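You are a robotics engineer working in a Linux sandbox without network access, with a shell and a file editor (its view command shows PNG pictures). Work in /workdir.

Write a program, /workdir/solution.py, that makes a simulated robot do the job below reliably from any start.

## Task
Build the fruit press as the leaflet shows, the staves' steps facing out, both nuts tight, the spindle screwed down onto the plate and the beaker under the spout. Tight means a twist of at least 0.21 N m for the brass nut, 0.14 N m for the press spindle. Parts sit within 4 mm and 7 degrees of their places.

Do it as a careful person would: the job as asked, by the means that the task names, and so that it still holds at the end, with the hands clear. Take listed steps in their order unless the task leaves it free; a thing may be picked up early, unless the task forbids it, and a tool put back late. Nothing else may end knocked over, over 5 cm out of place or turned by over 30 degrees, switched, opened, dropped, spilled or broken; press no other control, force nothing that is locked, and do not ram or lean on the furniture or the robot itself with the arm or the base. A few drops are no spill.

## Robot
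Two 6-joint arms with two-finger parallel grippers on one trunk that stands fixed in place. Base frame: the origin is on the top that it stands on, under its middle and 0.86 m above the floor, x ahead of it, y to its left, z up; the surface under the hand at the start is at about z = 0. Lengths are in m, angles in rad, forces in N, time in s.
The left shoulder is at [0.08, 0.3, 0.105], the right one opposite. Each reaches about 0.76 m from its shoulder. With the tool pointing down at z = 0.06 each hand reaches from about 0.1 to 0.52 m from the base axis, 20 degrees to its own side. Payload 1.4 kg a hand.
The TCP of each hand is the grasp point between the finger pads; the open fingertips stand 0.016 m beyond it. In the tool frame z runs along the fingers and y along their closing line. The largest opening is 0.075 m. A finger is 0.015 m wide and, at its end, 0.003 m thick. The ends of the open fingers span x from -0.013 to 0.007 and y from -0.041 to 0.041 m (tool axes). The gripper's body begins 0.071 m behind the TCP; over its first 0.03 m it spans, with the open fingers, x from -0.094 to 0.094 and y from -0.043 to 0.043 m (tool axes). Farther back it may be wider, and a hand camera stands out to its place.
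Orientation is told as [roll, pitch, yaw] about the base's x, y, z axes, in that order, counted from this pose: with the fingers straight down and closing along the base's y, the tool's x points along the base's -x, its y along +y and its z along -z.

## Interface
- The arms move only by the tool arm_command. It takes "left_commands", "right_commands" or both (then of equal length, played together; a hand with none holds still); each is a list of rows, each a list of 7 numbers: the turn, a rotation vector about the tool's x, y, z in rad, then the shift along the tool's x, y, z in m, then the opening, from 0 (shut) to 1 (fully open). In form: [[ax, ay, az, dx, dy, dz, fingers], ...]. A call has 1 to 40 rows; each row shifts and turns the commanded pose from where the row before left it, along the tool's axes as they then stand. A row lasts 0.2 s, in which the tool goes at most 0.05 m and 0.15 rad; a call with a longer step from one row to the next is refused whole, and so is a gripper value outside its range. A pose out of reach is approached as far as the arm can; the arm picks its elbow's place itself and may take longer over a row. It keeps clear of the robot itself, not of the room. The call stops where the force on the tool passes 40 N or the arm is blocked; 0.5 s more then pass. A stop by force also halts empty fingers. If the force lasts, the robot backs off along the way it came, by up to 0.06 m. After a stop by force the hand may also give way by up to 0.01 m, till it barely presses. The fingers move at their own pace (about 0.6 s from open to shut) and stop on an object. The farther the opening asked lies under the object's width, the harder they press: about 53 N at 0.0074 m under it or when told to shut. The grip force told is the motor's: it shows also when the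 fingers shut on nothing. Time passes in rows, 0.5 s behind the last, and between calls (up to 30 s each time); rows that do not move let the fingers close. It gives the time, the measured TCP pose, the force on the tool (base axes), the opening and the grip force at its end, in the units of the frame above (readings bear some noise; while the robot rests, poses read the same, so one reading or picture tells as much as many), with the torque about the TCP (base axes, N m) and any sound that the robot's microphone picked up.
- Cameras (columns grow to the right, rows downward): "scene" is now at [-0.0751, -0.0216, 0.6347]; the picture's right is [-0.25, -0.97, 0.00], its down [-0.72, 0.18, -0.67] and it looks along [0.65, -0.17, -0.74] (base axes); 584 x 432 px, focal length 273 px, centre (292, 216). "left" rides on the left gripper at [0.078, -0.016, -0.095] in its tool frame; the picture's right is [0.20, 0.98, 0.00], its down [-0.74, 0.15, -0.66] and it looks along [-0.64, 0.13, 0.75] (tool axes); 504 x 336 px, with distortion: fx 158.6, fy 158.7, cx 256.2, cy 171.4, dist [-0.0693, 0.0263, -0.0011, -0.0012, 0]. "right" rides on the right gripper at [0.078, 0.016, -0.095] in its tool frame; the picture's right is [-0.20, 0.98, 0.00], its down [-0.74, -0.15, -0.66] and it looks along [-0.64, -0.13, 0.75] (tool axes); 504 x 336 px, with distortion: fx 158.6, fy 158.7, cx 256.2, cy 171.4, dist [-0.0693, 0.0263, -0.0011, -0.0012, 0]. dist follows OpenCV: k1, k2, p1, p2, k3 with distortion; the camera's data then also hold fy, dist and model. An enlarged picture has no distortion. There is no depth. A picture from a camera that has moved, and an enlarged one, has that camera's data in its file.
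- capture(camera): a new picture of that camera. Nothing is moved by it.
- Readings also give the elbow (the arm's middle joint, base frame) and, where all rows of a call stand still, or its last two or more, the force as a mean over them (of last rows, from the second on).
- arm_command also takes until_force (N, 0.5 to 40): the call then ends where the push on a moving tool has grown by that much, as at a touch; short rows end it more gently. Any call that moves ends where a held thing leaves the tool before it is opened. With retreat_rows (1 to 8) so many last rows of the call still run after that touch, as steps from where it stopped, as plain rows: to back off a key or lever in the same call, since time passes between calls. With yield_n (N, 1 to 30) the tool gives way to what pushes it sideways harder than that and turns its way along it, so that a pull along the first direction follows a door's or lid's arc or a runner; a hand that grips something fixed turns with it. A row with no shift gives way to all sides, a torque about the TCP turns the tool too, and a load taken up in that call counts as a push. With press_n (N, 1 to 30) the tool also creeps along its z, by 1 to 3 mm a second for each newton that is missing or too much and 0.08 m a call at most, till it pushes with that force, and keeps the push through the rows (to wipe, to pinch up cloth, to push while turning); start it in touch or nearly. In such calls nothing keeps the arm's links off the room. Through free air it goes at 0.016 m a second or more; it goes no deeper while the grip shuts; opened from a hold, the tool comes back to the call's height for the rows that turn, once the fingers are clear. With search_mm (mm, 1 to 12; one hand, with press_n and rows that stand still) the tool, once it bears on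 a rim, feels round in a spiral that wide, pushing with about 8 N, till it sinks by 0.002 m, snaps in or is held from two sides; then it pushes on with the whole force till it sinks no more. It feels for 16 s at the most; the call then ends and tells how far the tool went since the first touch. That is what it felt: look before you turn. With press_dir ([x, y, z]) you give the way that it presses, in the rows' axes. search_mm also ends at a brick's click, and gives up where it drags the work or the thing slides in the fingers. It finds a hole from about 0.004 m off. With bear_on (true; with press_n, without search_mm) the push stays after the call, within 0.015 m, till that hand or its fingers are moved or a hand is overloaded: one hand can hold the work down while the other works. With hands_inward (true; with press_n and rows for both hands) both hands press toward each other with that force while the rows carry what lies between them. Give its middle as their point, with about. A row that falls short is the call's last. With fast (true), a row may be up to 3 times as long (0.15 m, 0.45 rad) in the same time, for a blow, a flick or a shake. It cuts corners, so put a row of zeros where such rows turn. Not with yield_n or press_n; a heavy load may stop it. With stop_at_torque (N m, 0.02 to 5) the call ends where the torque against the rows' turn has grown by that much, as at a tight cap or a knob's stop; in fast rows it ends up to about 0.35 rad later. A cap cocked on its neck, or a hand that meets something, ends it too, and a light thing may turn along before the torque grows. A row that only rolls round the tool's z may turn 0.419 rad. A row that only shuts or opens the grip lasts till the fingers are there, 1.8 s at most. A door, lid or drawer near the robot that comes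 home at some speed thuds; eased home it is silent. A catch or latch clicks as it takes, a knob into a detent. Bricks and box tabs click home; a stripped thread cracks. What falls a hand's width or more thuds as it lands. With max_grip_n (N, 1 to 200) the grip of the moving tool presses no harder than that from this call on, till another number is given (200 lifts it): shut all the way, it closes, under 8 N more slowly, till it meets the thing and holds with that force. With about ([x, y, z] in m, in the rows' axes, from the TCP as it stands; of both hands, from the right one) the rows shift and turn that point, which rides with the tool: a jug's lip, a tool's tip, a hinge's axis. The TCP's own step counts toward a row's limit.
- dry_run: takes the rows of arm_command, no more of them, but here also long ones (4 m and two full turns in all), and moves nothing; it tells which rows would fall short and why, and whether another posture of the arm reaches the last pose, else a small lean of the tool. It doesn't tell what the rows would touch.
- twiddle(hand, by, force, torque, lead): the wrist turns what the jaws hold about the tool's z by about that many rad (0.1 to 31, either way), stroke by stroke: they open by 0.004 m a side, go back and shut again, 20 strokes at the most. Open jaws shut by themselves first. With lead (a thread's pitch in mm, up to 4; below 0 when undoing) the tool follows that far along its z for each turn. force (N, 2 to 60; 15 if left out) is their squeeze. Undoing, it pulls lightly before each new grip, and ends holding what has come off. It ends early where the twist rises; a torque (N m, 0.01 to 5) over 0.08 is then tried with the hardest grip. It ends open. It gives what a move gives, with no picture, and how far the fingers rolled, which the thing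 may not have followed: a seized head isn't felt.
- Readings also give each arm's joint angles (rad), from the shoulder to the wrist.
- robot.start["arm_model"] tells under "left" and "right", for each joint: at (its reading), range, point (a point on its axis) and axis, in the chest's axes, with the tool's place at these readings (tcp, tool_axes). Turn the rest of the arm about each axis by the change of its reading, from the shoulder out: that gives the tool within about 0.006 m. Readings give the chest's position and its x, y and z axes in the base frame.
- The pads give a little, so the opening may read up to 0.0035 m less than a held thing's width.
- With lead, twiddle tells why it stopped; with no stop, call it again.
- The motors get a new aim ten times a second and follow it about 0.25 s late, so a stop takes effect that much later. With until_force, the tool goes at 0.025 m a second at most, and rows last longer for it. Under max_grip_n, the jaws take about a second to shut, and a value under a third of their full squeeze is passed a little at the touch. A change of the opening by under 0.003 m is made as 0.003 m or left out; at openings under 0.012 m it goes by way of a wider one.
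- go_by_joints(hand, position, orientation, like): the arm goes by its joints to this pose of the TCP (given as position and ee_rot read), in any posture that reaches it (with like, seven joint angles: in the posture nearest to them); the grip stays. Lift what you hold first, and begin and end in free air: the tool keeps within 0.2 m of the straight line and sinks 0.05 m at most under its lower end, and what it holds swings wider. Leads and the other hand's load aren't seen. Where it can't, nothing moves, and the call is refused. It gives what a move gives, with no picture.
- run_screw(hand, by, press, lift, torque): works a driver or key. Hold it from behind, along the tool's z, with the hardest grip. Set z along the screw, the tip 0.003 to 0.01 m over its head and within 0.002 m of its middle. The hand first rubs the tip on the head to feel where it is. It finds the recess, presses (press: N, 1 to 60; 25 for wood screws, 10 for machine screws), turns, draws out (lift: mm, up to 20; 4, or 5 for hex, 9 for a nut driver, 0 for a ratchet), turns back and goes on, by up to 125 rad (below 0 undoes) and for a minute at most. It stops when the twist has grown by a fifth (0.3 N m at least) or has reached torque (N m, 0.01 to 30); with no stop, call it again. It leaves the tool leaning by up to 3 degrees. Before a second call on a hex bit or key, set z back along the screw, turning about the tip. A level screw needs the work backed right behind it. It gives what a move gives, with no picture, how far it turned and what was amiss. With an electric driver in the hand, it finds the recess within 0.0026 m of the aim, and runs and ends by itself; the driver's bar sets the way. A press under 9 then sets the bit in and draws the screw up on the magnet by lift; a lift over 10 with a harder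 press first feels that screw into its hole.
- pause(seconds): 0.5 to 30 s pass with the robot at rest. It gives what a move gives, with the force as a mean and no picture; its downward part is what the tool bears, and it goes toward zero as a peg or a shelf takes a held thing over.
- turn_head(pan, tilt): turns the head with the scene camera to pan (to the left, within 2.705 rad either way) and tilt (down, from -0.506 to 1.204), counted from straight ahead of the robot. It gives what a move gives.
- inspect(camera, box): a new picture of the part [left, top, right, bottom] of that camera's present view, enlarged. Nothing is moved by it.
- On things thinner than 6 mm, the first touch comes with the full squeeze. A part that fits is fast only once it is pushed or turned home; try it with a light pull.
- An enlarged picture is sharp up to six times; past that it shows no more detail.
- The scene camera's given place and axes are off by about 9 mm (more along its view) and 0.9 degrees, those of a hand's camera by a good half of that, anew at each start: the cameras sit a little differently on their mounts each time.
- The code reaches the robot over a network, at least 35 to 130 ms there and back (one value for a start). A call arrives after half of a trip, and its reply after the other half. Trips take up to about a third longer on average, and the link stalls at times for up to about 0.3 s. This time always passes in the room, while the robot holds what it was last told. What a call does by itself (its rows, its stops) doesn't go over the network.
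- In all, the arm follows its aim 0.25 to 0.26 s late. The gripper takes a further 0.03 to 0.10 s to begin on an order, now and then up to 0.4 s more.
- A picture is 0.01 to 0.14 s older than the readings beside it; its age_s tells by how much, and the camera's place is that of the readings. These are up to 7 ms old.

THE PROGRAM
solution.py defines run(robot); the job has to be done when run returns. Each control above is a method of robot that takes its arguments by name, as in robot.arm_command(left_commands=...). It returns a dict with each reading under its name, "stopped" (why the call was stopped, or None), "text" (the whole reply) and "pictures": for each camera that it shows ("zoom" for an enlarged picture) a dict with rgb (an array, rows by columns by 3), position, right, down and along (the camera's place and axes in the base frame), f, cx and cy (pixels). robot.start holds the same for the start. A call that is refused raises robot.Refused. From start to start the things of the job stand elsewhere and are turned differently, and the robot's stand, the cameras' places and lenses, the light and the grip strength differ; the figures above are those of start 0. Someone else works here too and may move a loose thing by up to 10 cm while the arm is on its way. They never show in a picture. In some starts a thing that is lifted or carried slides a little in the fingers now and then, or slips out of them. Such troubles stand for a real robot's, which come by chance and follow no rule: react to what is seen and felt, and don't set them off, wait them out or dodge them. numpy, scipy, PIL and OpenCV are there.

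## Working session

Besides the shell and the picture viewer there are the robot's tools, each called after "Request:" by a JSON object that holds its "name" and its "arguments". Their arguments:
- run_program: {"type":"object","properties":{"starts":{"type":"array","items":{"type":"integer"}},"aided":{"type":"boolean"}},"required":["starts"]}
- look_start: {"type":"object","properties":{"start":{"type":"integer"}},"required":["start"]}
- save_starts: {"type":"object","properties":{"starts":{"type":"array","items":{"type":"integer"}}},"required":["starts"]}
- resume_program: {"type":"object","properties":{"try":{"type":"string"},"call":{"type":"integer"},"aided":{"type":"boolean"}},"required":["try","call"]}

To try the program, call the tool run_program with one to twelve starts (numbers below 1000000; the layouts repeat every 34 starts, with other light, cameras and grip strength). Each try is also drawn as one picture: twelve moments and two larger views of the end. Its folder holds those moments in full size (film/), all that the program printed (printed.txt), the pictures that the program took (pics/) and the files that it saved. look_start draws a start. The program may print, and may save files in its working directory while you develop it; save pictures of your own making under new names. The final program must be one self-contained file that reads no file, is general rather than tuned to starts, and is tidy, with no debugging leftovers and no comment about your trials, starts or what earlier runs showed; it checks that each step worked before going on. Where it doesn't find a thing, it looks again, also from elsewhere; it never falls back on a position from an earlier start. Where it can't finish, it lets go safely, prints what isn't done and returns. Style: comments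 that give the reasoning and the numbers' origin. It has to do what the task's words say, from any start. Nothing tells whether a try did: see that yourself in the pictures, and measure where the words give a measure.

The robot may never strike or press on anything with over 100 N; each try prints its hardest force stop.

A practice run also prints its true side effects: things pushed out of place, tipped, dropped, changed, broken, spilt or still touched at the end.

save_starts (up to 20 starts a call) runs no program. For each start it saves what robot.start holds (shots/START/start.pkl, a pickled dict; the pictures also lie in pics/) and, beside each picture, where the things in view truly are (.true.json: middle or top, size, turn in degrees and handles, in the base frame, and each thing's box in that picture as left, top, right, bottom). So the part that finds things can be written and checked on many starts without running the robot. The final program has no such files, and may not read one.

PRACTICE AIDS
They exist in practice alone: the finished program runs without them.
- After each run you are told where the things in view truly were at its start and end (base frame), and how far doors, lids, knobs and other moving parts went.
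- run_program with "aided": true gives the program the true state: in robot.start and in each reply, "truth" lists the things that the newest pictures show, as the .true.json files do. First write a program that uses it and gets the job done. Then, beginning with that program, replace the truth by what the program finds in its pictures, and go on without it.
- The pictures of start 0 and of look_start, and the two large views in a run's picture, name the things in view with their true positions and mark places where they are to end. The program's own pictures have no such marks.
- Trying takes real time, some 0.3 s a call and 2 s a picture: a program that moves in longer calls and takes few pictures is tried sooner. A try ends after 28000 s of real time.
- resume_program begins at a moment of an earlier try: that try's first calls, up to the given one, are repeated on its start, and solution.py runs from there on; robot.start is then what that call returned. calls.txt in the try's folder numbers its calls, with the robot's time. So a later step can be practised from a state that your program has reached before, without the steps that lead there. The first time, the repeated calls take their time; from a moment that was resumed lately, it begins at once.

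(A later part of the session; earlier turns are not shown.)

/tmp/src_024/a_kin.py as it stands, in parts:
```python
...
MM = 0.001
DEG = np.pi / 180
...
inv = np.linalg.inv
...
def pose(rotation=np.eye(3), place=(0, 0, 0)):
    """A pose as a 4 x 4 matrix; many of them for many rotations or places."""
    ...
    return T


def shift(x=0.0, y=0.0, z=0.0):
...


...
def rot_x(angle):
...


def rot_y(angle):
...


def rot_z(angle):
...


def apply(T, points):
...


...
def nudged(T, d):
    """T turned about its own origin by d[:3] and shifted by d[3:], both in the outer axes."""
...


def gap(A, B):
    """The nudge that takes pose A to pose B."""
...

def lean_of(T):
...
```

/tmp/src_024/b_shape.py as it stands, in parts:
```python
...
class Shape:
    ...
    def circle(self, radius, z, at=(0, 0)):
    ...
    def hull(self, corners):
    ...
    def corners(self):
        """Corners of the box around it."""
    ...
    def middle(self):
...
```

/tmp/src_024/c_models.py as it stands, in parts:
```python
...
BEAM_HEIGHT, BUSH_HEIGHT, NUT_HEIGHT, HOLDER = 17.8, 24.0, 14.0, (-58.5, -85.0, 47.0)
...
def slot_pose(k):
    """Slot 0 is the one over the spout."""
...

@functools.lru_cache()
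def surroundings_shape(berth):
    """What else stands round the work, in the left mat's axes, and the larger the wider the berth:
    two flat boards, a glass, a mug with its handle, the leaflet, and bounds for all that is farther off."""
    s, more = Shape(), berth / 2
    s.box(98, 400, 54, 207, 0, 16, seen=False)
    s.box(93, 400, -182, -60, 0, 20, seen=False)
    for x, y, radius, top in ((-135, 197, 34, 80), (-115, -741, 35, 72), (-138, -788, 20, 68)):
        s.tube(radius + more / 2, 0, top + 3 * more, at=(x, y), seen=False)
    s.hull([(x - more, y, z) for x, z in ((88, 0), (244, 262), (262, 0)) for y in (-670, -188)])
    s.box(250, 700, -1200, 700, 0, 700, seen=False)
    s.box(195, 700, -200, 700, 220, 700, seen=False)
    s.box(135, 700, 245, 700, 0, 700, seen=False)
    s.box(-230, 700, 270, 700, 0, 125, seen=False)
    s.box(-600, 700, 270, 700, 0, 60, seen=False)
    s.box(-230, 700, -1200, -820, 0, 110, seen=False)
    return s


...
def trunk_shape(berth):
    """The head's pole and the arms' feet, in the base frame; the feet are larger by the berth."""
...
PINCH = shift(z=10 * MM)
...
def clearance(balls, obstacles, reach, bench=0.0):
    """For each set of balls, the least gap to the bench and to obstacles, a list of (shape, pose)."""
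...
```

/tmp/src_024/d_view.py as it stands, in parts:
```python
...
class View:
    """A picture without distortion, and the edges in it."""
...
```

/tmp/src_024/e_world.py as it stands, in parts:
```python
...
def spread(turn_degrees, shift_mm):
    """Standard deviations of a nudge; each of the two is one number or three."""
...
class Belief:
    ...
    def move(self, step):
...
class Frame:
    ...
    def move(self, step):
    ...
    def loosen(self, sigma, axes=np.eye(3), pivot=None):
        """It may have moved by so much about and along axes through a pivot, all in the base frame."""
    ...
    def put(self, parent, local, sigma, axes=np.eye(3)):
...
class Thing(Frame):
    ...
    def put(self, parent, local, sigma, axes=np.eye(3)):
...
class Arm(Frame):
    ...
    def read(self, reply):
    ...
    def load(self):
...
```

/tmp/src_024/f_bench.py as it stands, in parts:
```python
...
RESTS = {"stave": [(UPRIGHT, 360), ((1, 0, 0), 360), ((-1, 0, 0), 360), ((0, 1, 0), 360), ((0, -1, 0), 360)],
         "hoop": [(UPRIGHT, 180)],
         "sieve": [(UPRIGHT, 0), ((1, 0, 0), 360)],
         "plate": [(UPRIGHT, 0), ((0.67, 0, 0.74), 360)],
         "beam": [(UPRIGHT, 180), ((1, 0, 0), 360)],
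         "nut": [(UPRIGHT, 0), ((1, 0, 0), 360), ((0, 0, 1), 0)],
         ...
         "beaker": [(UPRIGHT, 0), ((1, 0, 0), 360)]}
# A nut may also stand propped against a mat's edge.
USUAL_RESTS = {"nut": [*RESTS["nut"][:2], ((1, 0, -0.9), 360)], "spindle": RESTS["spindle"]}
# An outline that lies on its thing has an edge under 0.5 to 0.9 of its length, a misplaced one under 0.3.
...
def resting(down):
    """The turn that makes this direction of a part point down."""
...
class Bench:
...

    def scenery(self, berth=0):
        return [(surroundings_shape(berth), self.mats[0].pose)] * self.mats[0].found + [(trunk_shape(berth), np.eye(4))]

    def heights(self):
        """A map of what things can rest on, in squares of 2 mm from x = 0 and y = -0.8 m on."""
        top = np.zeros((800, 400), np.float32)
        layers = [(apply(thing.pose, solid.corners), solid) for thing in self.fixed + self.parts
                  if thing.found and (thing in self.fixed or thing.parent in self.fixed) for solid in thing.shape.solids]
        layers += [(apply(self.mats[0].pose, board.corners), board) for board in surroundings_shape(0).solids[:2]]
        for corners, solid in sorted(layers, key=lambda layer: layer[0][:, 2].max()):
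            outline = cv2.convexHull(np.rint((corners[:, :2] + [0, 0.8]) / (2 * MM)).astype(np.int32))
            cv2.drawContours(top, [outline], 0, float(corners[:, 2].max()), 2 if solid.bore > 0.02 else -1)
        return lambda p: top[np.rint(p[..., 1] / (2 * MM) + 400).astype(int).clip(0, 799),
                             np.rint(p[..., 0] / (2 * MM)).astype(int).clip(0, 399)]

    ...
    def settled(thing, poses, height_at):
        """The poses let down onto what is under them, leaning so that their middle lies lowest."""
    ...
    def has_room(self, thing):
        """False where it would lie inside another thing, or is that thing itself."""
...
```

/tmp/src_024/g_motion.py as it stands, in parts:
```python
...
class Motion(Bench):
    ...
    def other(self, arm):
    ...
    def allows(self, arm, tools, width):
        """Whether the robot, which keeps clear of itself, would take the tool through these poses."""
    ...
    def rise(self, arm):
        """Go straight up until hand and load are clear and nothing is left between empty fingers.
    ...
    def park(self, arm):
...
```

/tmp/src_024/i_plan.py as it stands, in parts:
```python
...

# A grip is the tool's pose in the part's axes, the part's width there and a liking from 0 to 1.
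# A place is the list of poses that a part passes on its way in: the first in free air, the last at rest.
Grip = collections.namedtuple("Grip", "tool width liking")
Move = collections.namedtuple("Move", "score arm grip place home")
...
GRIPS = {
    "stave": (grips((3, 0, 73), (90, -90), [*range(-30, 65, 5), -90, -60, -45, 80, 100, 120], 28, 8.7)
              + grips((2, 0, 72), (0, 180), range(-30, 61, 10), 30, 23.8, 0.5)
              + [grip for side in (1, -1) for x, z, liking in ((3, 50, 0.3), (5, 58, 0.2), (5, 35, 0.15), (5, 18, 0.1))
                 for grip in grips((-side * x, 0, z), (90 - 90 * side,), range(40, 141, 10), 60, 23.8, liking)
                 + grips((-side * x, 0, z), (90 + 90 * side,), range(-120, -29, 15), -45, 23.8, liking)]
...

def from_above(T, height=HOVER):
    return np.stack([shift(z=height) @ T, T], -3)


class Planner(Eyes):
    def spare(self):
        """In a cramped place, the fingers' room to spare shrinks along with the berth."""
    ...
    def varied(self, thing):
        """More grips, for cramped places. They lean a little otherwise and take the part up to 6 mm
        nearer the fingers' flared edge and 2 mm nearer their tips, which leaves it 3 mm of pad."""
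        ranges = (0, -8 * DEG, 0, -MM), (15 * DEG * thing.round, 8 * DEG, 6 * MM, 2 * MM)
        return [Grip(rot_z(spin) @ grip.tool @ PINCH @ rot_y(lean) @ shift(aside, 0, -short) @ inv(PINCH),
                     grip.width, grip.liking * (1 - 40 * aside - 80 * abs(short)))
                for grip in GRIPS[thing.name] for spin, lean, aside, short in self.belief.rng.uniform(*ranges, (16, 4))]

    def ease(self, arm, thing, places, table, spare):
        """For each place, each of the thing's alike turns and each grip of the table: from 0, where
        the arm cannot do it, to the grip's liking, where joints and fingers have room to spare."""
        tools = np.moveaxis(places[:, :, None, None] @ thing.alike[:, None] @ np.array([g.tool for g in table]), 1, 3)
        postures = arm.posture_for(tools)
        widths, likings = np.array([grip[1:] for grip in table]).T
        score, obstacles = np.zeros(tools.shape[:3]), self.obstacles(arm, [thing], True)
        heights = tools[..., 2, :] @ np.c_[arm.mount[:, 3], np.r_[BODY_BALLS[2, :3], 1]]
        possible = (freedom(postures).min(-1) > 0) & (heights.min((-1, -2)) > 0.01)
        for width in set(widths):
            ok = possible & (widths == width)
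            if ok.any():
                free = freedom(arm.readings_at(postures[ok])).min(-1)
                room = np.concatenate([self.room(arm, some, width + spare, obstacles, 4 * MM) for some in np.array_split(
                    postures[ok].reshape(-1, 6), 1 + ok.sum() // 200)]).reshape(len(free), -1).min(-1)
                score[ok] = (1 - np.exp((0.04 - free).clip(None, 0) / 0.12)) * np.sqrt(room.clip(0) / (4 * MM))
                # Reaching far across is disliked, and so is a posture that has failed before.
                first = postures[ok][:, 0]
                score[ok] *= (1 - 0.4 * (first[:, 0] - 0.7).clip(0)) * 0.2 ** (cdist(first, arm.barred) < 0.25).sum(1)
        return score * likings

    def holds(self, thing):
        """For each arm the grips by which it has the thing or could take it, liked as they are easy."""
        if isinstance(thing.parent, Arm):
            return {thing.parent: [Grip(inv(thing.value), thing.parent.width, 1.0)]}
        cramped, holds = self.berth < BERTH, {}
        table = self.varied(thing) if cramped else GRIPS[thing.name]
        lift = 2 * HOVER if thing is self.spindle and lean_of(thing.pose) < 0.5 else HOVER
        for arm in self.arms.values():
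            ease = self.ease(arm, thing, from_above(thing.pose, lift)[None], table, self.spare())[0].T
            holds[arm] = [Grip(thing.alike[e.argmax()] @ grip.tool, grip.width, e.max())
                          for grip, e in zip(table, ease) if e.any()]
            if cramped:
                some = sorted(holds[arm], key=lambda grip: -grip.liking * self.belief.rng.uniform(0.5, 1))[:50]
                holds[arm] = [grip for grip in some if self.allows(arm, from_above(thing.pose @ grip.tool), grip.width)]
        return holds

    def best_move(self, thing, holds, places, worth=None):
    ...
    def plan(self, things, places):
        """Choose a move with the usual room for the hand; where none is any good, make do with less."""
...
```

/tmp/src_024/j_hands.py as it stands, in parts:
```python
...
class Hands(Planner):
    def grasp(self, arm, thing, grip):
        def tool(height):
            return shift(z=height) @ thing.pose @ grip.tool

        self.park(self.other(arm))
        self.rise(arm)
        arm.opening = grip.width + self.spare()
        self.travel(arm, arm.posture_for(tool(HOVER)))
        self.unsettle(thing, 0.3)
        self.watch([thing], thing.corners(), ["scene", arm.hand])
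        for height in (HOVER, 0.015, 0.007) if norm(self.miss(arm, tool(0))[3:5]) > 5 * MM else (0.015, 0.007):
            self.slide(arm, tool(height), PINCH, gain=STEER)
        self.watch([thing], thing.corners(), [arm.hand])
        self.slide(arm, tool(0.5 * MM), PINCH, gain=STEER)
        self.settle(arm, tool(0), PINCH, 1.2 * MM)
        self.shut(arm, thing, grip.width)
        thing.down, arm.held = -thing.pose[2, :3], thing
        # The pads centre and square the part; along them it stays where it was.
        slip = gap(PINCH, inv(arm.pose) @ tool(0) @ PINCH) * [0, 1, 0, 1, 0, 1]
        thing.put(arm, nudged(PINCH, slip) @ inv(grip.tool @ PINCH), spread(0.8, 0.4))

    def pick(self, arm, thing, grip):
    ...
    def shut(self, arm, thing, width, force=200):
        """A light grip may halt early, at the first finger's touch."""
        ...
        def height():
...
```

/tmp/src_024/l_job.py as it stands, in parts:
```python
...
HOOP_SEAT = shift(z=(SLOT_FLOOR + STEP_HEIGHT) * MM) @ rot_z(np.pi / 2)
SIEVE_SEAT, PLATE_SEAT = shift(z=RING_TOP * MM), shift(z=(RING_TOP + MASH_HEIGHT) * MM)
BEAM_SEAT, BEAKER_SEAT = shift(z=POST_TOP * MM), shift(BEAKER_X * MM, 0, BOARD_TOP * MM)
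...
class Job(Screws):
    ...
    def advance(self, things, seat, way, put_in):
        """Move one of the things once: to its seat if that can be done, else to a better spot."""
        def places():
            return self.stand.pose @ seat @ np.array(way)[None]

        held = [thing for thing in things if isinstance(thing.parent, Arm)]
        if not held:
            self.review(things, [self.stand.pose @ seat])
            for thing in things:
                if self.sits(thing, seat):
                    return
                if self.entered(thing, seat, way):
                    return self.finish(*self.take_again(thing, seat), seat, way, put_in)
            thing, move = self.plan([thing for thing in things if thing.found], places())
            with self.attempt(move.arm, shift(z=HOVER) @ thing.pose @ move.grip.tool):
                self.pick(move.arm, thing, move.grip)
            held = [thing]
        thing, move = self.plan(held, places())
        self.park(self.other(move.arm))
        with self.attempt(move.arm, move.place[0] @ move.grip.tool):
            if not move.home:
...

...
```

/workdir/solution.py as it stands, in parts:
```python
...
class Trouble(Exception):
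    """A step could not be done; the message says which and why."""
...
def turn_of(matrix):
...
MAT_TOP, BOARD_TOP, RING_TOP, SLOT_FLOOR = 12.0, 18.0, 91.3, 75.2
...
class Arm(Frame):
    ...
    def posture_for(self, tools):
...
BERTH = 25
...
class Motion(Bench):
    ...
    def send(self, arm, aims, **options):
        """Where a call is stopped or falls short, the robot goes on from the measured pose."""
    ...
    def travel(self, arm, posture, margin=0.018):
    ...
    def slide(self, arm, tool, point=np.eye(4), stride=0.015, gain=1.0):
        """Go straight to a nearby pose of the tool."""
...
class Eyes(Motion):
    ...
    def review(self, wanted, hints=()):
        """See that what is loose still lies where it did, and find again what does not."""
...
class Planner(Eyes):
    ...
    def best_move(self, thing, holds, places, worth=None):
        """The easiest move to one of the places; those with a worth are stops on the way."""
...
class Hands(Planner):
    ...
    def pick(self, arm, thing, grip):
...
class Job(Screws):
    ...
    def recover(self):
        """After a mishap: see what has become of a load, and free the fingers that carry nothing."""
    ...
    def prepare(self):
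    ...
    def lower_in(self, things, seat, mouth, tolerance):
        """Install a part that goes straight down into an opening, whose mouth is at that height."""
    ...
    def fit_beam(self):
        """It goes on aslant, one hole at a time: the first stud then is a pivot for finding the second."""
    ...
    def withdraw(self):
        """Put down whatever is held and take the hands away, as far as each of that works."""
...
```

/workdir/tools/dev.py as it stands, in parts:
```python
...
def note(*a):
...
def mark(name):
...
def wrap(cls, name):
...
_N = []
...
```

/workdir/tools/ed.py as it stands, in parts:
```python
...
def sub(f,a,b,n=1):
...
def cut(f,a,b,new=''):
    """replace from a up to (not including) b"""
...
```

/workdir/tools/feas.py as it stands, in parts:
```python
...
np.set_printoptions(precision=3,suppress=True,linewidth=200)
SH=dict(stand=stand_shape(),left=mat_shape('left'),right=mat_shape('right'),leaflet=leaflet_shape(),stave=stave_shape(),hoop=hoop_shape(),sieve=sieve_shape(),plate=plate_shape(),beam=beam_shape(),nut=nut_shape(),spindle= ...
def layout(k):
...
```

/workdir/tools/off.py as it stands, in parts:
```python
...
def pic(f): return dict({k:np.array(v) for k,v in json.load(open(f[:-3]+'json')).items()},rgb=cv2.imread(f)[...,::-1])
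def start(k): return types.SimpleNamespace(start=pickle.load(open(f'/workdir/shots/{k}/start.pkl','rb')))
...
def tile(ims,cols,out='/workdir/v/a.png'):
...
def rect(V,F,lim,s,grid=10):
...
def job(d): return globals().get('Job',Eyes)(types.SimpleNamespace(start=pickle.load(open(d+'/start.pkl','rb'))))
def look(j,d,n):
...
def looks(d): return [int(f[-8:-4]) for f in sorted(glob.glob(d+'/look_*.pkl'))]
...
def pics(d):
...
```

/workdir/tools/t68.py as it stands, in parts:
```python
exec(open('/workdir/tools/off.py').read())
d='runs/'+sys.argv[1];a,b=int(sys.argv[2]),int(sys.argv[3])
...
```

```bash
cd /workdir && python - <<'E'
exec(open('tools/ed.py').read())
f='src/i_plan.py'
sub(f,'''# A grip is the tool's pose in the part's axes, the part's width there and a liking from 0 to 1.
''','''# A grip is the tool's pose in the part's axes, the part's width there, a liking from 0 to 1 and
# the angle by which the open pads come in askew to the part's faces.
''')
sub(f,'''"tool width liking")''','''"tool width liking skew", defaults=[0.0])''')
sub(f,'''def from_above(''','''def approach(grip):
    """The grip before the fingers shut. Askew, some 15 mm of pad and part take up more of the opening."""
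    if not grip.skew:
        return grip
    return Grip(grip.tool @ PINCH @ rot_x(grip.skew) @ inv(PINCH), grip.width + 15 * MM * abs(grip.skew), grip.liking)


def from_above(''')
cut(f,'''        """More grips, for cramped places.''','''    def ease(''','''        """More grips, for cramped places. They lean a little otherwise and take the part up to 6 mm
        nearer the fingers' flared edge and 2 mm nearer their tips, which leaves it 3 mm of pad.
        A fallen stave or beam can roll to meet the pads, so the hand may come askew, which gains it
        up to 9 cm of reach; it then goes deeper, lest the higher finger slip over the top."""
        rng, ranges = self.belief.rng, ((0, -8 * DEG, 0, -MM), (15 * DEG * thing.round, 8 * DEG, 6 * MM, 2 * MM))
        table = [Grip(rot_z(spin) @ grip.tool @ PINCH @ rot_y(lean) @ shift(aside, 0, -short) @ inv(PINCH),
                      grip.width, grip.liking * (1 - 40 * aside - 80 * abs(short)))
                 for grip in GRIPS[thing.name] for spin, lean, aside, short in rng.uniform(*ranges, (16, 4))]
        if thing.name in ("stave", "beam") and lean_of(thing.pose) > 45 * DEG:
            skews = rng.choice([-20, -14, -8, 8, 14, 20], len(table)) * DEG
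            table += [Grip(tool @ shift(z=0.4 * width * abs(skew)), width, liking / (1 + 5 * abs(skew)), skew)
                      for (tool, width, liking, _), skew in zip(table, skews)]
        return table

''')
sub(f,'''np.array([grip[1:] for grip in table]).T''','''np.array([(grip.width, grip.liking) for grip in table]).T''')
sub(f,'''        for arm in self.arms.values():
            ease = self.ease(arm, thing, from_above(thing.pose, lift)[None], table, self.spare())[0].T
            holds[arm] = [Grip(thing.alike[e.argmax()] @ grip.tool, grip.width, e.max())
                          for grip, e in zip(table, ease) if e.any()]
''','''        coming = [approach(grip) for grip in table]
        for arm in self.arms.values():
            ease = self.ease(arm, thing, from_above(thing.pose, lift)[None], coming, self.spare())[0].T
            holds[arm] = [grip._replace(tool=thing.alike[e.argmax()] @ grip.tool, liking=e.max())
                          for grip, e in zip(table, ease) if e.any()]
''')
sub(f,'''                holds[arm] = [grip for grip in some if self.allows(arm, from_above(thing.pose @ grip.tool), grip.width)]
''','''                holds[arm] = [grip for grip in some
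                              if self.allows(arm, from_above(thing.pose @ approach(grip).tool), grip.width)]
''')
f='src/j_hands.py'
sub(f,'''            return shift(z=height) @ thing.pose @ grip.tool

        self.park(self.other(arm))
        self.rise(arm)
        arm.opening = grip.width + self.spare()
''','''            return shift(z=height) @ thing.pose @ coming.tool

        coming = approach(grip)
        self.park(self.other(arm))
        self.rise(arm)
        arm.opening = coming.width + self.spare()
''')
sub(f,'''        self.shut(arm, thing, grip.width)
        thing.down''','''        self.shut(arm, thing, (grip.width + coming.width) / 2)
        thing.down''')
sub(f,'''        # The pads centre and square the part; along them it stays where it was.
        slip = gap(PINCH, inv(arm.pose) @ tool(0) @ PINCH) * [0, 1, 0, 1, 0, 1]
        thing.put(arm, nudged(PINCH, slip) @ inv(grip.tool @ PINCH), spread(0.8, 0.4))
''','''        # The pads centre and square the part; along them it stays where it was. Friction may keep any share of a skew.
        slip, pinch = gap(PINCH, inv(arm.pose) @ tool(0) @ PINCH) * [0, 1, 0, 1, 0, 1], arm.pose @ PINCH
        thing.put(arm, nudged(PINCH, slip) @ rot_x(-grip.skew / 2) @ inv(grip.tool @ PINCH), spread(0.8, 0.4))
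        thing.loosen(grip.skew / DEG * spread((0.4, 0, 0), (0, 0, 0.06)), pinch[:3, :3], pinch[:3, 3])
''')
sub('src/l_job.py','thing.pose @ move.grip.tool):','thing.pose @ approach(move.grip).tool):')
sub('src/f_bench.py','''# A nut may also stand propped against a mat's edge.
USUAL_RESTS = {"nut": [*RESTS["nut"][:2], ((1, 0, -0.9), 360)], "spindle": RESTS["spindle"]}''','''# A nut may also stand propped against a mat's edge, and a beam that has left its ledges may have tipped.
USUAL_RESTS = {"nut": [*RESTS["nut"][:2], ((1, 0, -0.9), 360)], "spindle": RESTS["spindle"], "beam": RESTS["beam"]}''')
E
grep -n "grip\[\|Grip(" src/k_screws.py src/l_job.py src/j_hands.py; sed -n 62,85p src/i_plan.py
cat > tools/scene.py <<'E'
exec(open('/workdir/tools/off.py').read())
Job.allows=lambda *a:True
L={215:((.338,.159,-103),(.477,.406,-103),(.386,-.131),(.278,-.075),(.124,-.005),(.218,.415)),
   223:((.356,.009,-83),(.393,.288,-81),(.51,-.245),(.402,-.181),(.292,-.181),(.144,.202)),
   217:((.354,-.048,-79),(.380,.2345,-79),(.516,-.294),(.405,-.233),(.266,-.261),(.147,.118)),
   221:((.359,.121,-100),(.469,.376,-99),(.421,-.167),(.337,-.073),(.147,-.047),(.177,.278)),
   222:((.316,-.034,-87),(.3785,.242,-87),(.444,-.299),(.305,-.245),(.171,-.238),(.224,.126))}
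ORDER=(4,5,3,6,7,2,8,1,9,0)
def scene(k,n,more=()):
    j=Job(start(0));s,m,b,si,pl,be=L[k];Z=np.zeros(6)
    j.stand.put(None,shift(*s[:2])@rot_z((s[2]+90)*DEG)@shift(.0425),Z)
    R=rot_z((m[2]+90)*DEG)
    j.mats[0].put(None,shift(*m[:2])@R,Z);j.mats[1].put(None,shift(*b)@R@shift(-.0335),Z)
    for i,t in enumerate(j.staves):
        if i<n: t.put(j.stand,slot_pose(ORDER[i]),Z);j.seats[t]=t.value
        else: t.put(j.mats[0],shift((i//5-.5)*.067,(2-i%5)*.052,.012),Z)
    j.hoop.put(j.mats[0],shift(-.1465,.04,.02),Z);j.beam.put(j.mats[1],shift(.0335,0,.022),Z)
    j.sieve.put(None,shift(*si,.012),Z);j.plate.put(None,shift(*pl,.012),Z);j.beaker.put(None,shift(*be),Z)
    j.spindle.put(None,j.mats[1].pose@shift(HOLDER[0]*MM,HOLDER[1]*MM,.012),Z)
    for nm,seat in dict(hoop=HOOP_SEAT,sieve=SIEVE_SEAT,plate=PLATE_SEAT,beam=BEAM_SEAT).items():
        if nm in more: t=getattr(j,nm);t.put(j.stand,seat,Z);j.seats[t]=seat
    return j
def lay(j,t,down,yaw,x,y):
    t.found=False
    T=j.settled(t,(shift(x,y)@rot_z(yaw*DEG)@resting(down)@shift(*-t.shape.middle()))[None],j.heights())[0]
    t.put(None,T,np.zeros(6))
def solve(j,t,seat,h,steps=4):
    out=[]
    for _ in range(steps):
        t0=time.process_time()
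        try: _,m=j.plan([t],j.stand.pose@seat@np.array([shift(z=h),np.eye(4)])[None])
        except Trouble as e: return out+['NO %ds'%(time.process_time()-t0)]
        out.append('%s b%d %.3f sk%d w%d %ds%s'%(m.arm.hand[0],j.berth,m.score,round(m.grip.skew/DEG),m.grip.width*1e3,time.process_time()-t0,' HOME'*m.home))
        if m.home: break
        t.value=m.place[-1]
    return out
E
cat > tools/t69.py <<'E'
exec(open('/workdir/tools/scene.py').read())
if sys.argv[1]=='a':
    j=scene(215,9);t=j.staves[9]
    for down in ((0,1,0),(0,-1,0)):
        lay(j,t,down,174,.547,.35);print(t.pose[:3,:3].T*10,t.corners().mean(0)*1e3)
        if t.pose[1,2]>0: print(solve(j,t,slot_pose(0),.034))
else:
    j=scene(223,10,('hoop','sieve','plate'));t=j.beam;j.spindle.found=False
    lay(j,t,(1,0,0),12,.568,-.24);print(t.pose[:3,:3].T*10,t.corners().mean(0)*1e3,(inv(j.mats[0].pose)@t.pose)[:3,3]*1e3)
    print(solve(j,t,BEAM_SEAT,.046))
E
export OMP_NUM_THREADS=1; timeout 280 python tools/t69.py a > /tmp/a.txt 2>&1 & timeout 280 python tools/t69.py b; wait; cat /tmp/a.txt
```

```text
def from_above(T, height=HOVER):
    return np.stack([shift(z=height) @ T, T], -3)


class Planner(Eyes):
    def spare(self):
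        """In a cramped place, the fingers' room to spare shrinks along with the berth."""
        return SPARE * max(self.berth / BERTH, 0.4)

    def varied(self, thing):
        """More grips, for cramped places. They lean a little otherwise and take the part up to 6 mm
        nearer the fingers' flared edge and 2 mm nearer their tips, which leaves it 3 mm of pad.
        A fallen stave or beam can roll to meet the pads, so the hand may come askew, which gains it
        up to 9 cm of reach; it then goes deeper, lest the higher finger slip over the top."""
        rng, ranges = self.belief.rng, ((0, -8 * DEG, 0, -MM), (15 * DEG * thing.round, 8 * DEG, 6 * MM, 2 * MM))
        table = [Grip(rot_z(spin) @ grip.tool @ PINCH @ rot_y(lean) @ shift(aside, 0, -short) @ inv(PINCH),
                      grip.width, grip.liking * (1 - 40 * aside - 80 * abs(short)))
                 for grip in GRIPS[thing.name] for spin, lean, aside, short in rng.uniform(*ranges, (16, 4))]
        if thing.name in ("stave", "beam") and lean_of(thing.pose) > 45 * DEG:
            skews = rng.choice([-20, -14, -8, 8, 14, 20], len(table)) * DEG
            table += [Grip(tool @ shift(z=0.4 * width * abs(skew)), width, liking / (1 + 5 * abs(skew)), skew)
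                      for (tool, width, liking, _), skew in zip(table, skews)]
        return table
[[ -0.    0.  -10. ]
 [ -2.1   9.8   0. ]
 [  9.8   2.1   0. ]] [ 568.  -240.    14.2] [  78.3 -549.5   14.2]
['NO 1s']
[[ -9.9   1.    0. ]
 [ -0.   -0.  -10. ]
 [ -1.   -9.9   0. ]] [547.  350.   11.9]
[[-9.8  0.8 -1.7]
 [-1.4  2.4  9.6]
 [ 1.2  9.7 -2.3]] [547.  350.   22.2]
['l b25 0.082 sk0 w14 3s', 'l b25 0.287 sk0 w8 0s', 'r b25 0.555 sk0 w8 0s HOME']
```

```bash
cd /workdir && cat > tools/t70.py <<'E'
exec(open('/workdir/tools/off.py').read())
ims=[]
for k in (32,33,43,124,125,129,98,68):
    d='runs/023_start%d'%k;j=job(d)
    n=looks(d)[30];V,_,_=look(j,d,n)
    P=pics(d);cs=sorted(P)[1:22]
    V=[View(p,j.head) for p in (pic(P[c]) for c in cs) if p['position'][2]>.6]
    ims.append(rect(V,j.mats[0].pose@rot_z(-np.pi/2),(150,720,40,160),1.6,10))
tile(ims,2)
E
python tools/t70.py
```

```text
(no output)
```

View /workdir/v/a.png

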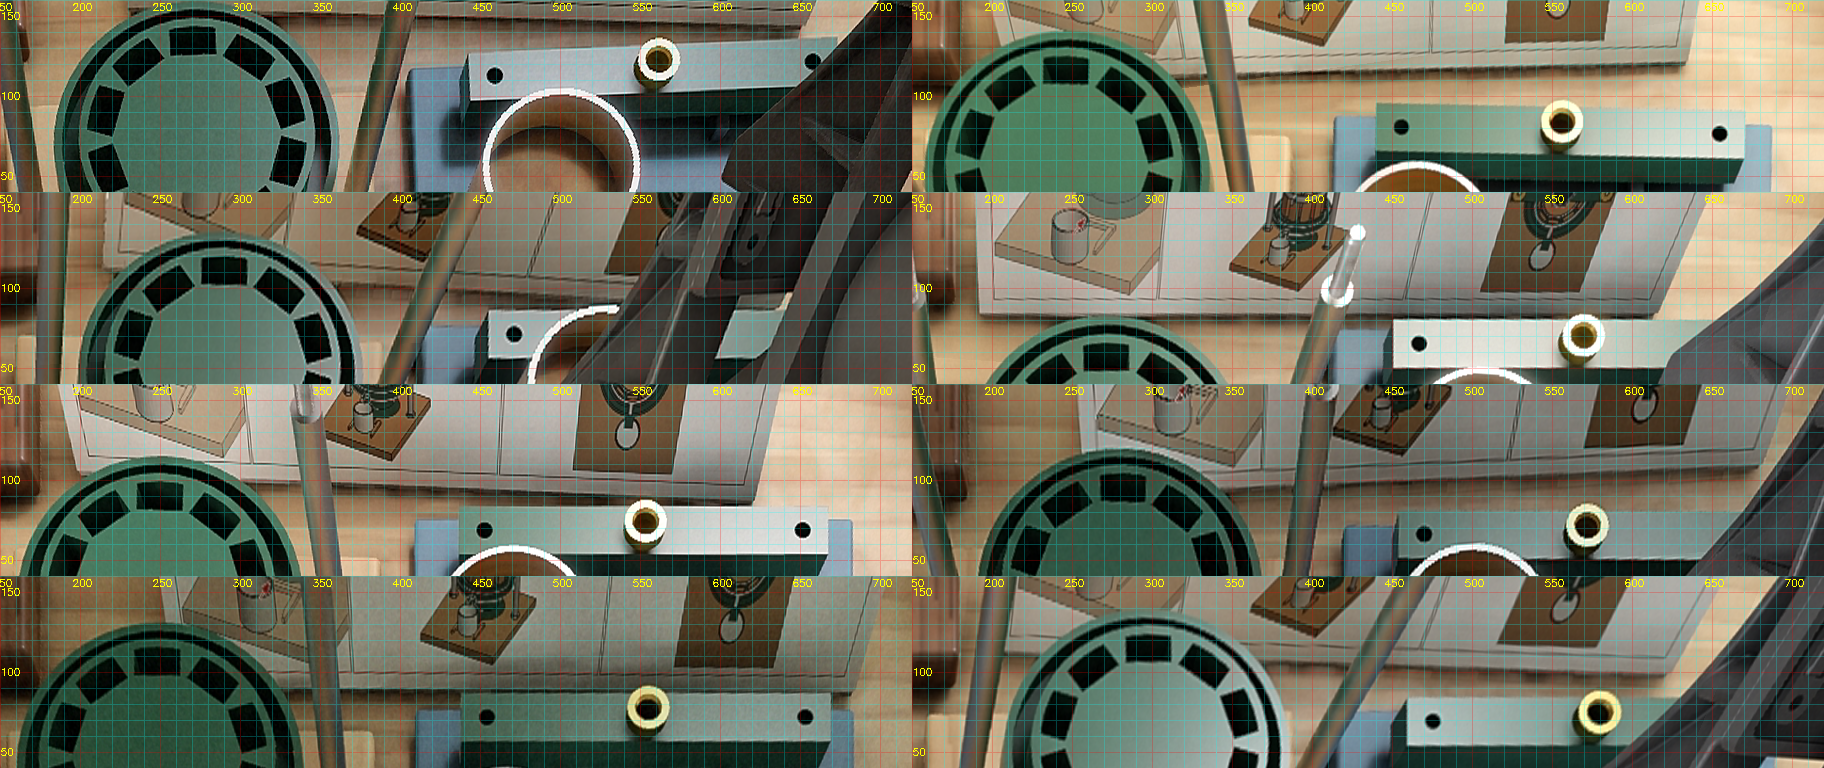

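```bash
cd /workdir && grep -n "surroundings_shape\|scenery(" src/*.py tools/mock.py tools/dev.py && python - <<'E'
exec(open('tools/ed.py').read())
f='src/c_models.py'
sub(f,'''@functools.lru_cache()
def surroundings_shape(berth):''','''# The leaflet's foot stands about so far ahead in the left mat's axes; it leans back by 0.6 mm for each mm of height.
LEAFLET_NEAR, LEAFLET_FAR = 88, 120


@functools.lru_cache()
def surroundings_shape(berth=0, leaflet=LEAFLET_FAR):''')
sub(f,'''    s.hull([(x - more, y, z) for x, z in ((88, 0), (244, 262), (262, 0)) for y in (-670, -188)])''','''    s.hull([(leaflet + x - more, y, z) for x, z in ((0, 0), (156, 262), (174, 0)) for y in (-670, -188)])''')
f='src/f_bench.py'
sub(f,'''    def scenery(self, berth=0):
        return [(surroundings_shape(berth), self.mats[0].pose)] * self.mats[0].found + [(trunk_shape(berth), np.eye(4))]
''','''    def scenery(self, berth=0):
        """What is surely there or, with a berth, all that may be. A part that has fallen behind the
        mat shows that the leaflet stands no nearer than that."""
        mat, leaflet = self.mats[0], LEAFLET_NEAR if berth else LEAFLET_FAR
        for part in self.parts:
            if part.found and not part.parent:
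                x, y, z = apply(inv(mat.pose) @ part.pose, part.shape.edges[:, :3]).T / MM
                leaflet = min(int((x - 0.6 * z)[abs(y + 435) < 175].max(initial=leaflet)), LEAFLET_FAR)
        return [(surroundings_shape(berth, leaflet), mat.pose)] * mat.found + [(trunk_shape(berth), np.eye(4))]
''')
sub(f,'surroundings_shape(0)','surroundings_shape()')
E
cat > tools/t69.py <<'E'
exec(open('/workdir/tools/scene.py').read())
if sys.argv[1]=='a':
  for roll in (-10,0,10):
    j=scene(215,9);t=j.staves[9]
    t.value=shift(.547,.35,.017)@rot_z(-6*DEG)@rot_x(-8*DEG)@rot_y(roll*DEG)@rot_z(np.pi)@resting((0,-1,0))@shift(*-t.shape.middle());t.parent=None
    print(roll,t.pose[:3,2]*10,solve(j,t,slot_pose(0),.034))
else:
  for x,yaw in ((.571,12),(.571,192)):
    j=scene(223,10,('hoop','sieve','plate'));t=j.beam;j.spindle.found=False
    lay(j,t,(1,0,0),yaw,x,-.24);print(t.corners().mean(0)*1e3,j.has_room(t))
    print(solve(j,t,BEAM_SEAT,.046))
E
export OMP_NUM_THREADS=1; timeout 280 python tools/t69.py a > /tmp/a.txt 2>&1 & timeout 280 python tools/t69.py b; wait; cat /tmp/a.txt
```

```text
src/c_models.py:171:def surroundings_shape(berth):
src/f_bench.py:67:    def scenery(self, berth=0):
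src/f_bench.py:68:        return [(surroundings_shape(berth), self.mats[0].pose)] * self.mats[0].found + [(trunk_shape(berth), np.eye(4))]
src/f_bench.py:75:        layers += [(apply(self.mats[0].pose, board.corners), board) for board in surroundings_shape(0).solids[:2]]
src/f_bench.py:121:        grid = grid[clearance(np.c_[grid + 0.02 * UP, 0 * grid[:, 0]][:, None], self.scenery(), MM) > -0.03]
src/f_bench.py:172:        gaps = clearance(np.c_[points, 0 * points[:, 0]][:, None], others + self.scenery(), MM)
src/g_motion.py:127:                + self.scenery(self.berth) + [(ball_shape(balls), np.eye(4))])
src/h_eyes.py:243:        stops = list(stops[clearance(np.pad(stops, ((0, 0), (0, 1)))[:, None], self.scenery(), MM) > -0.015])
[ 571.  -240.    14.2] True
['r b5 0.058 sk14 w17 9s HOME']
[ 571.  -240.    14.2] True
['r b5 0.113 sk-8 w17 10s HOME']
-10 [ 1.   9.8 -1.4] ['l b18 0.066 sk0 w14 11s', 'l b25 0.283 sk0 w8 0s', 'r b25 0.545 sk0 w8 0s HOME']
0 [ 1.   9.8 -1.4] ['l b5 0.027 sk8 w14 24s', 'l b11 0.154 sk-8 w8 9s', 'r b25 0.532 sk0 w8 0s HOME']
10 [ 1.   9.8 -1.4] ['l b11 0.014 sk14 w14 23s', 'l b18 0.302 sk0 w8 6s', 'r b25 0.561 sk0 w8 1s', 'r b25 0.565 sk0 w8 0s HOME']
```

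```bash
cd /workdir && cat > tools/t71.py <<'E'
exec(open('/workdir/tools/scene.py').read())
rng=np.random.default_rng(int(sys.argv[1]));t0=time.time();R=[]
while time.time()-t0<100:
    k=rng.choice(list(L));n=rng.integers(10);j=scene(k,n);t=j.staves[n]
    for _ in range(6):
        p=rng.uniform((-.14,-.4,0),(.14,.15,0));w=apply(j.mats[0].pose,p);r=rng.choice([1,1,2,2,3,4]);yaw=rng.uniform(0,360)
        lay(j,t,RESTS['stave'][r][0],yaw,*w[:2])
        pts=apply(t.pose,t.shape.edges[:,:3]);o=[(x.shape,x.pose) for x in j.fixed+j.parts if x.found and x is not t]+j.scenery()
        if clearance(np.c_[pts,0*pts[:,0]][:,None],o,MM).min()<-2.5*MM or t.corners().mean(0)[2]>.11: continue
        got='none'
        for b in (25,11,3):
            j.berth=b;H=[g for v in j.holds(t).values() for g in v]
            if H: got='b%d%s'%(b,'s'*all(g.skew for g in H));break
        R.append((k,n,r,yaw,p,t.pose,got))
pickle.dump(R,open('/tmp/cov%s.pkl'%sys.argv[1],'wb'))
E
cat > tools/t72.py <<'E'
exec(open('/workdir/tools/scene.py').read())
R=sum((pickle.load(open('/tmp/cov%d.pkl'%i,'rb')) for i in (1,2)),[])
print(collections.Counter(r[-1] for r in R))
im=np.full((700,1300,3),255,np.uint8);px=lambda p:(int(380-p[1]*2000),int(350-p[0]*2000))
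j=scene(223,0)
for t in j.fixed:
    for p in apply(inv(j.mats[0].pose)@t.pose,t.shape.edges[:,:3]): cv2.circle(im,px(p),1,(0,0,0))
M={k:scene(k,0).mats[0].pose for k in L}
for k,n,r,yaw,p,T,got in R:
    a,b=apply(inv(M[k])@T,np.array([[0,0,0],[0,0,.08]]))
    cv2.arrowedLine(im,px(a),px(b),(0,0,255) if got=='none' else (255,0,0) if 's' in got else (170,230,170),1+(got=='none'),tipLength=.08)
    if got=='none': cv2.putText(im,'%d n%d r%d z%d'%(k,n,r,(a+b)[2]*500),px((a+b)/2),0,.4,(0,0,0))
cv2.imwrite('v/a.png',im)
E
export OMP_NUM_THREADS=1; timeout 280 python tools/t71.py 1 & timeout 280 python tools/t71.py 2; wait; python tools/t72.py
```

```text
Counter({'b25': 213, 'b11s': 33, 'none': 28, 'b11': 17, 'b3s': 2, 'b3': 1})
```

View /workdir/v/a.png

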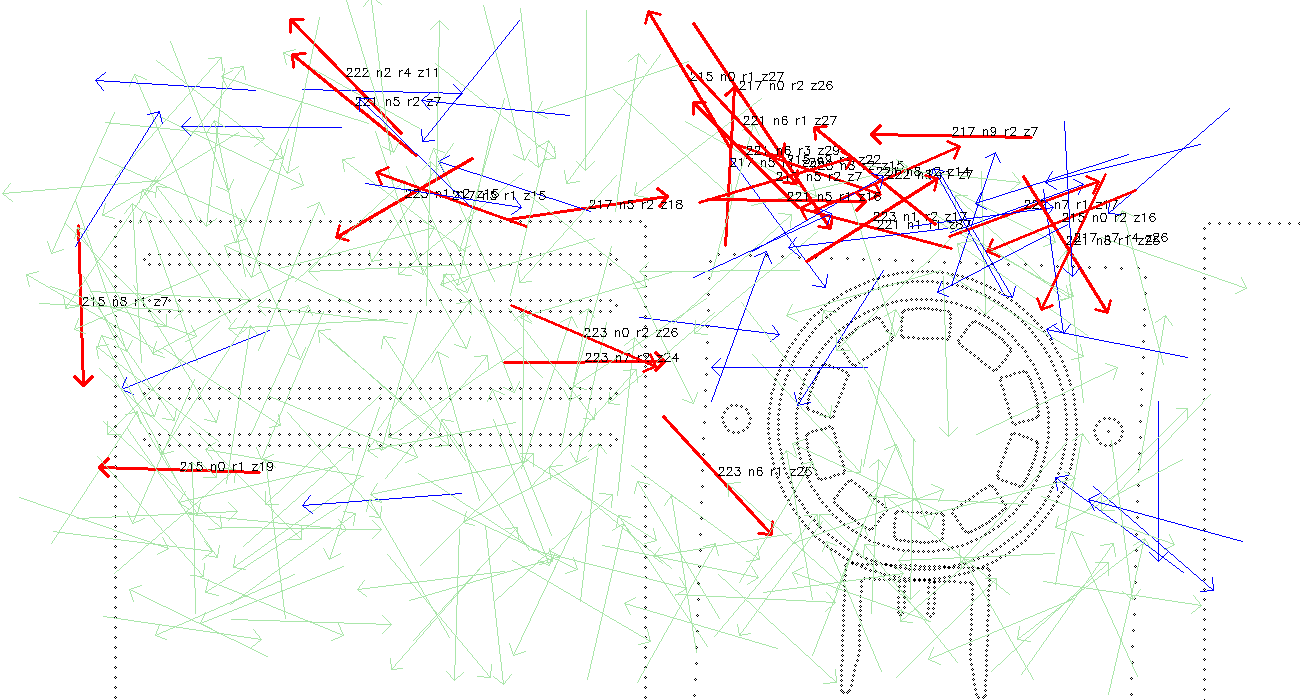

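```bash
cd /workdir && cat tools/dev.py | sed -n 1,200p | grep -n "def wrap\|@wrap\|def note\|_N" | head -40; cat > exp/skew.py <<'E'

@wrap(Planner, 'holds')
def _(old, self, t):
    H = old(self, t)
    if t.name == 'stave' and not t.parent and lean_of(t.pose) > 1 and _F[0]:
        H = {a: [g for g in v if abs(g.skew) > 0.2 * (self.berth > 5)] for a, v in H.items()}
    return H
_F = [0]
@wrap(Hands, 'pick')
def _(old, self, arm, t, g):
    if g.skew: _F[0] = 0; _N.append('(w%d s%d' % (g.width * 1e3, round(g.skew / DEG))); note('LIES', (inv(self.mats[0].pose) @ t.pose)[:3].round(3).tolist())
    old(self, arm, t, g)
    if g.skew: _N.append('>%d)' % round(-turn_of((t.value @ g.tool)[:3, :3])[0] / DEG))
def run(robot):
    j = Job(robot); j.prepare(); R = np.random.default_rng()
    def drop(t, Ts):
        j.review([t]); j.berth = 5
        m = j.best_move(t, j.holds(t), from_above(np.array(Ts), 0.008), np.ones(len(Ts)))
        if not m.score: raise Trouble('no drop')
        j.pick(m.arm, t, m.grip); j.travel(m.arm, m.arm.posture_for(m.place[0] @ inv(t.value)), 0.01); w = m.arm.width
        j.slide(m.arm, m.place[1] @ inv(t.value))
        with contextlib.suppress(Trouble): j.send(m.arm, [w + 0.025] * 3)
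        j.send(m.arm, [shift(z=0.05) @ m.arm.aim]); j.send(m.arm, [0.0]); j.recover(); j.berth = BERTH; _N.clear()
    for k in (0, 1, 2):
        try:
            if k != 1:
                t = j.staves[7 + k // 2]
                drop(t, [j.mats[0].pose @ shift(0.095 + 0.012 * k, s * -0.045, 0.025) @ rot_x(-s * 35 * DEG) for s in (1, -1)])
                _F[0] = 1; j.lower_in([t], slot_pose(k), RING_TOP * MM, 0.5 * MM)
            else:
                drop(j.beam, [j.mats[1].pose @ shift(0.072, 0, 0.03)]); j.fit_beam()
        except Trouble as e: print('FAIL', ''.join(_N), e, end='; '); note('FAIL', e); j.withdraw(); j.lost = []
    mark('end')
E
python tools/build.py exp/skew.py 1500 && python -c "import ast;ast.parse(open('solution.py').read())"; cat tools/dev.py | sed -n 1,120p
```

```text
10:def note(*a):
38:def wrap(cls, name):
42:@wrap(Eyes, 'picture')
46:@wrap(Belief, 'fit')
50:@wrap(Eyes, 'confirm')
66:@wrap(Motion, 'send')
79:@wrap(Motion, 'anchor')
83:@wrap(Motion, 'slide')
86:@wrap(Motion, 'sink')
89:@wrap(Planner, 'plan')
92:    _N.append('b%d,' % self.berth * (self.berth < BERTH)); note('PLAN', self.berth, t.name, self.parts.index(t), m.arm.hand, 'score %.2f' % m.score, 'home' if m.home else 'spot %s' % (m.place[-1][:3, 3] * 1e3), 'w %.0f tilt %.0f' % (m.grip.width * 1e3, np.arccos(-z[2]) / DEG), (m.grip.tool @ PINCH)[:3, 3] * 1e3)
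94:@wrap(Hands, 'watch_joint')
98:@wrap(Job, 'install')
102:    self.goal = seat; t0 = _time.time(); _N.clear(); t = old(self, things, seat, *a); T = inv(seat) @ t.value
103:    note('SEAT', t.name, np.r_[T[:2, 2], yaw_of(T), T[:3, 3]] * U); print(t.name[:2] * (t.name != 'stave') + ''.join(_N).replace('.', '').replace('P', '') + str(_N.count('.')), end=' '); mark(t.name); return t
104:_N = []
106:    wrap(cls, name)(lambda old, self, *a, **k: (_N.append(letter), old(self, *a, **k))[1])
108:@wrap(Trouble, '__init__')
111:    if _J: note('TROUBLE', *a); _N.append('!'); _pk.dump(state_of(_J[0]), open('trouble_%d.pkl' % _J[0].robot.calls, 'wb'))
112:@wrap(Screws, 'tighten')
121:@wrap(Screws, 'longest_stroke')
124:@wrap(Bench, 'search')
129:@wrap(Job, '__init__')
136:@wrap(Job, 'prepare')
138:@wrap(Screws, 'screw_down')
142:@wrap(Job, 'withdraw')
150:@wrap(Motion, 'allows')


# ---- practice only: logging, overlays, saved states
import pickle as _pk, time as _time, os as _o
np.set_printoptions(precision=1, suppress=True, linewidth=220)
cv2.setNumThreads(1)
U = np.array([1 / DEG] * 3 + [1000] * 3)
_T0 = _time.time()
_J = []
def note(*a):
    j = _J[0]
    with open('log.txt', 'a') as f: print('%d %.0f/%.0f/%.0f' % (j.robot.calls, j.reply['time'], _time.time() - _T0, _time.process_time()), *a, file=f)
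def overlay(B, v, things):
    im = cv2.convertScaleAbs(v.rgb[..., ::-1], alpha=1.1)
    for o, _, t in B.belief.sights([v], things, 0):
        for u in np.rint(o.uv).astype(int): im[u[1], u[0]] = (0, 0, 255) if t.name != 'stand' else (255, 0, 255)
    return im
def state_of(j):
    F = j.belief.frames
    def enc(v):
        if isinstance(v, Frame): return ('F', F.index(v))
        if isinstance(v, list): return ('L', [enc(x) for x in v])
        if isinstance(v, dict): return ('D', [(enc(k), enc(x)) for k, x in v.items()])
        return ('V', v)
    keep = 'down barred slack value parent found fell readings torques width aim opening held seat'.split()
    return dict(P=j.belief.P.copy(), calls=j.robot.calls, frames=[{k: enc(getattr(f, k)) for k in keep if hasattr(f, k)} for f in F],
                job={k: enc(getattr(j, k)) for k in ('lost', 'seats', 'tight') if hasattr(j, k)})
def set_state(j, s):
    F = j.belief.frames
    def dec(v): return F[v[1]] if v[0] == 'F' else [dec(x) for x in v[1]] if v[0] == 'L' else {dec(k): dec(x) for k, x in v[1]} if v[0] == 'D' else v[1]
    j.belief.P = s['P'].copy()
    for f, d in zip(F, s['frames']):
        for k, v in d.items(): setattr(f, k, dec(v))
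    for k, v in s['job'].items(): setattr(j, k, dec(v))
def mark(name):
    _pk.dump(state_of(j), open('state_%d.pkl' % j.robot.calls, 'wb'))
def wrap(cls, name):
    def deco(f):
        old = getattr(cls, name); setattr(cls, name, lambda self, *a, **k: f(old, self, *a, **k))
    return deco
@wrap(Eyes, 'picture')
def _(old, self, name, box):
    v = old(self, name, box); v.call, v.name = self.robot.calls, name
    return v
@wrap(Belief, 'fit')
def _(old, self, views, things, *a, **k):
    self.last = old(self, views, things, *a, **k)
    return self.last
@wrap(Eyes, 'confirm')
def _(old, self, views, wanted, others=(), **k):
    if not _J: return old(self, views, wanted, others, **k)
    cam = views[-1].camera if views else self.head
    T = [inv(cam.pose) @ t.pose for t in wanted]
    if views and KEEP_LOOKS:
        s = state_of(self); F = self.belief.frames
        s.update(views=[(v.call, v.name) for v in views], wanted=[F.index(t) for t in wanted], others=[F.index(t) for t in others])
        _pk.dump(s, open('look_%04d.pkl' % views[-1].call, 'wb'))
    r = old(self, views, wanted, others, **k)
    note('look', ''.join(v.name[0] for v in views), 'MISSING' if r else '', ' '.join('%s %.2f/%d' % (t.name, *s) for t, s in self.belief.last.items() if t in wanted),
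         '|', ' '.join('%.2f' % s[0] for t, s in self.belief.last.items() if t not in wanted), *[gap(cam.pose @ A, t.pose) * U for A, t in zip(T, wanted)])
    if views and OVERLAYS:
        ims = [overlay(self, v, [*wanted, *others]) for v in views]; h = max(i.shape[0] for i in ims)
        cv2.imwrite('o_%04d.jpg' % views[-1].call, np.hstack([np.pad(i, ((0, h - i.shape[0]), (0, 0), (0, 0))) for i in ims]), [1, 93])
    return r
@wrap(Motion, 'send')
def _(old, self, arm, aims, **o):
    q0 = arm.readings; r = ''
    try: return old(self, arm, aims, **o)
    except Stopped as e: r = str(e)[:300]; raise
    finally:
        R = self.reply; h = arm.hand
        extra = [l for l in R['text'].split('\n') if not l.startswith(('time', 'left_', 'right_', 'chest', 'head')) and 'joints allow' not in l]
        if _J:
            import sys; f = sys._getframe(2); who = f.f_code.co_name + '<' + f.f_back.f_code.co_name
            p = (inv(self.stand.pose) @ (arm.held.pose if arm.held else arm.pose @ PINCH))[:3, 3]
            note(' ', h[0], who, len(aims), {k: (np.round(v, 2).tolist()) for k, v in o.items() if k != 'press_dir'} or '', 'at', p * 1e3, 'lead', gap(forward(h, arm.readings), arm.aim) * U, 'F', R[h + '_force'], 'M', R[h + '_wrist_torque'], 'w %.1f' % (arm.width * 1e3), R[h + '_gripper_force'], r, ' '.join(extra)[:300] if not r else '')
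            with open('sends.txt', 'a') as f: print(self.robot.calls, SIDE[h], int(bool(arm.held)), *np.r_[q0, arm.readings, inverse(h, arm.aim), R[h + '_wrist_torque'], R[h + '_force']].round(5), file=f)
@wrap(Motion, 'anchor')
def _(old, self, arm):
    T, A, t = arm.pose, arm.aim, self.reply['time']; old(self, arm)
    note('  anchor', arm.hand[0], 'refused' * (A is arm.aim), gap(T, arm.pose) * U, self.reply['stopped'] or '')
@wrap(Motion, 'slide')
def _(old, self, arm, tool, point=np.eye(4), *a, **k):
    old(self, arm, tool, point, *a, **k); note('     miss', self.miss(arm, tool, point) * U)
@wrap(Motion, 'sink')
def _(old, self, arm, *a):
    r = old(self, arm, *a); note('   SINK', np.r_[a[0][2, 3], a[2:]] * 1e3, 'behind %.1f' % (r * 1e3)); return r
@wrap(Planner, 'plan')
def _(old, self, things, places):
    t, m = old(self, things, places); z = m.grip.tool[:3, 2]
    _N.append('b%d,' % self.berth * (self.berth < BERTH)); note('PLAN', self.berth, t.name, self.parts.index(t), m.arm.hand, 'score %.2f' % m.score, 'home' if m.home else 'spot %s' % (m.place[-1][:3, 3] * 1e3), 'w %.0f tilt %.0f' % (m.grip.width * 1e3, np.arccos(-z[2]) / DEG), (m.grip.tool @ PINCH)[:3, 3] * 1e3)
    return t, m
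@wrap(Hands, 'watch_joint')
def _(old, self, arm, point, slip):
    old(self, arm, point, slip); t = arm.held; T = inv(self.stand.pose @ self.goal) @ t.pose @ point
    note('JOINT', slip, t.name, np.r_[T[:2, 2], yaw_of(T), T[:3, 3]] * U, 'pinch', (inv(t.value) @ PINCH)[:3, 3] * 1e3)
@wrap(Job, 'install')
def _(old, self, things, seat, *a):
    for t in things:
        if t in self.seats and np.allclose(self.seats[t], seat, atol=0.005): return t
    self.goal = seat; t0 = _time.time(); _N.clear(); t = old(self, things, seat, *a); T = inv(seat) @ t.value
    note('SEAT', t.name, np.r_[T[:2, 2], yaw_of(T), T[:3, 3]] * U); print(t.name[:2] * (t.name != 'stave') + ''.join(_N).replace('.', '').replace('P', '') + str(_N.count('.')), end=' '); mark(t.name); return t
_N = []
def _count(cls, name, letter):
    wrap(cls, name)(lambda old, self, *a, **k: (_N.append(letter), old(self, *a, **k))[1])
_count(Hands, 'pick', 'P'); _count(Hands, 'set_down', 'D'); _count(Hands, 'watch_joint', '.'); _count(Eyes, 'find', 'F')
@wrap(Trouble, '__init__')
def _(old, self, *a):
    old(self, *a)
    if _J: note('TROUBLE', *a); _N.append('!'); _pk.dump(state_of(_J[0]), open('trouble_%d.pkl' % _J[0].robot.calls, 'wb'))
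@wrap(Screws, 'tighten')
def _(old, self, arm, thing, span):
    mark('snug ' + thing.name); slide, T0, rec = self.slide, arm.pose, []
    def spy(*a):
        slide(*a); R = self.reply; h = arm.hand
        rec.append('%.1f:%.2f' % (-yaw_of(arm.pose @ inv(T0)) / DEG, (R[h + '_wrist_torque'] + np.cross((arm.pose - thing.pose)[:3, 3], R[h + '_force']))[2]))
    self.slide = spy
    try: return old(self, arm, thing, span)
    finally: del self.slide; note('TIGHTEN', thing.name, *rec); print('T' + rec[-1] if rec else '', end=' ')
```

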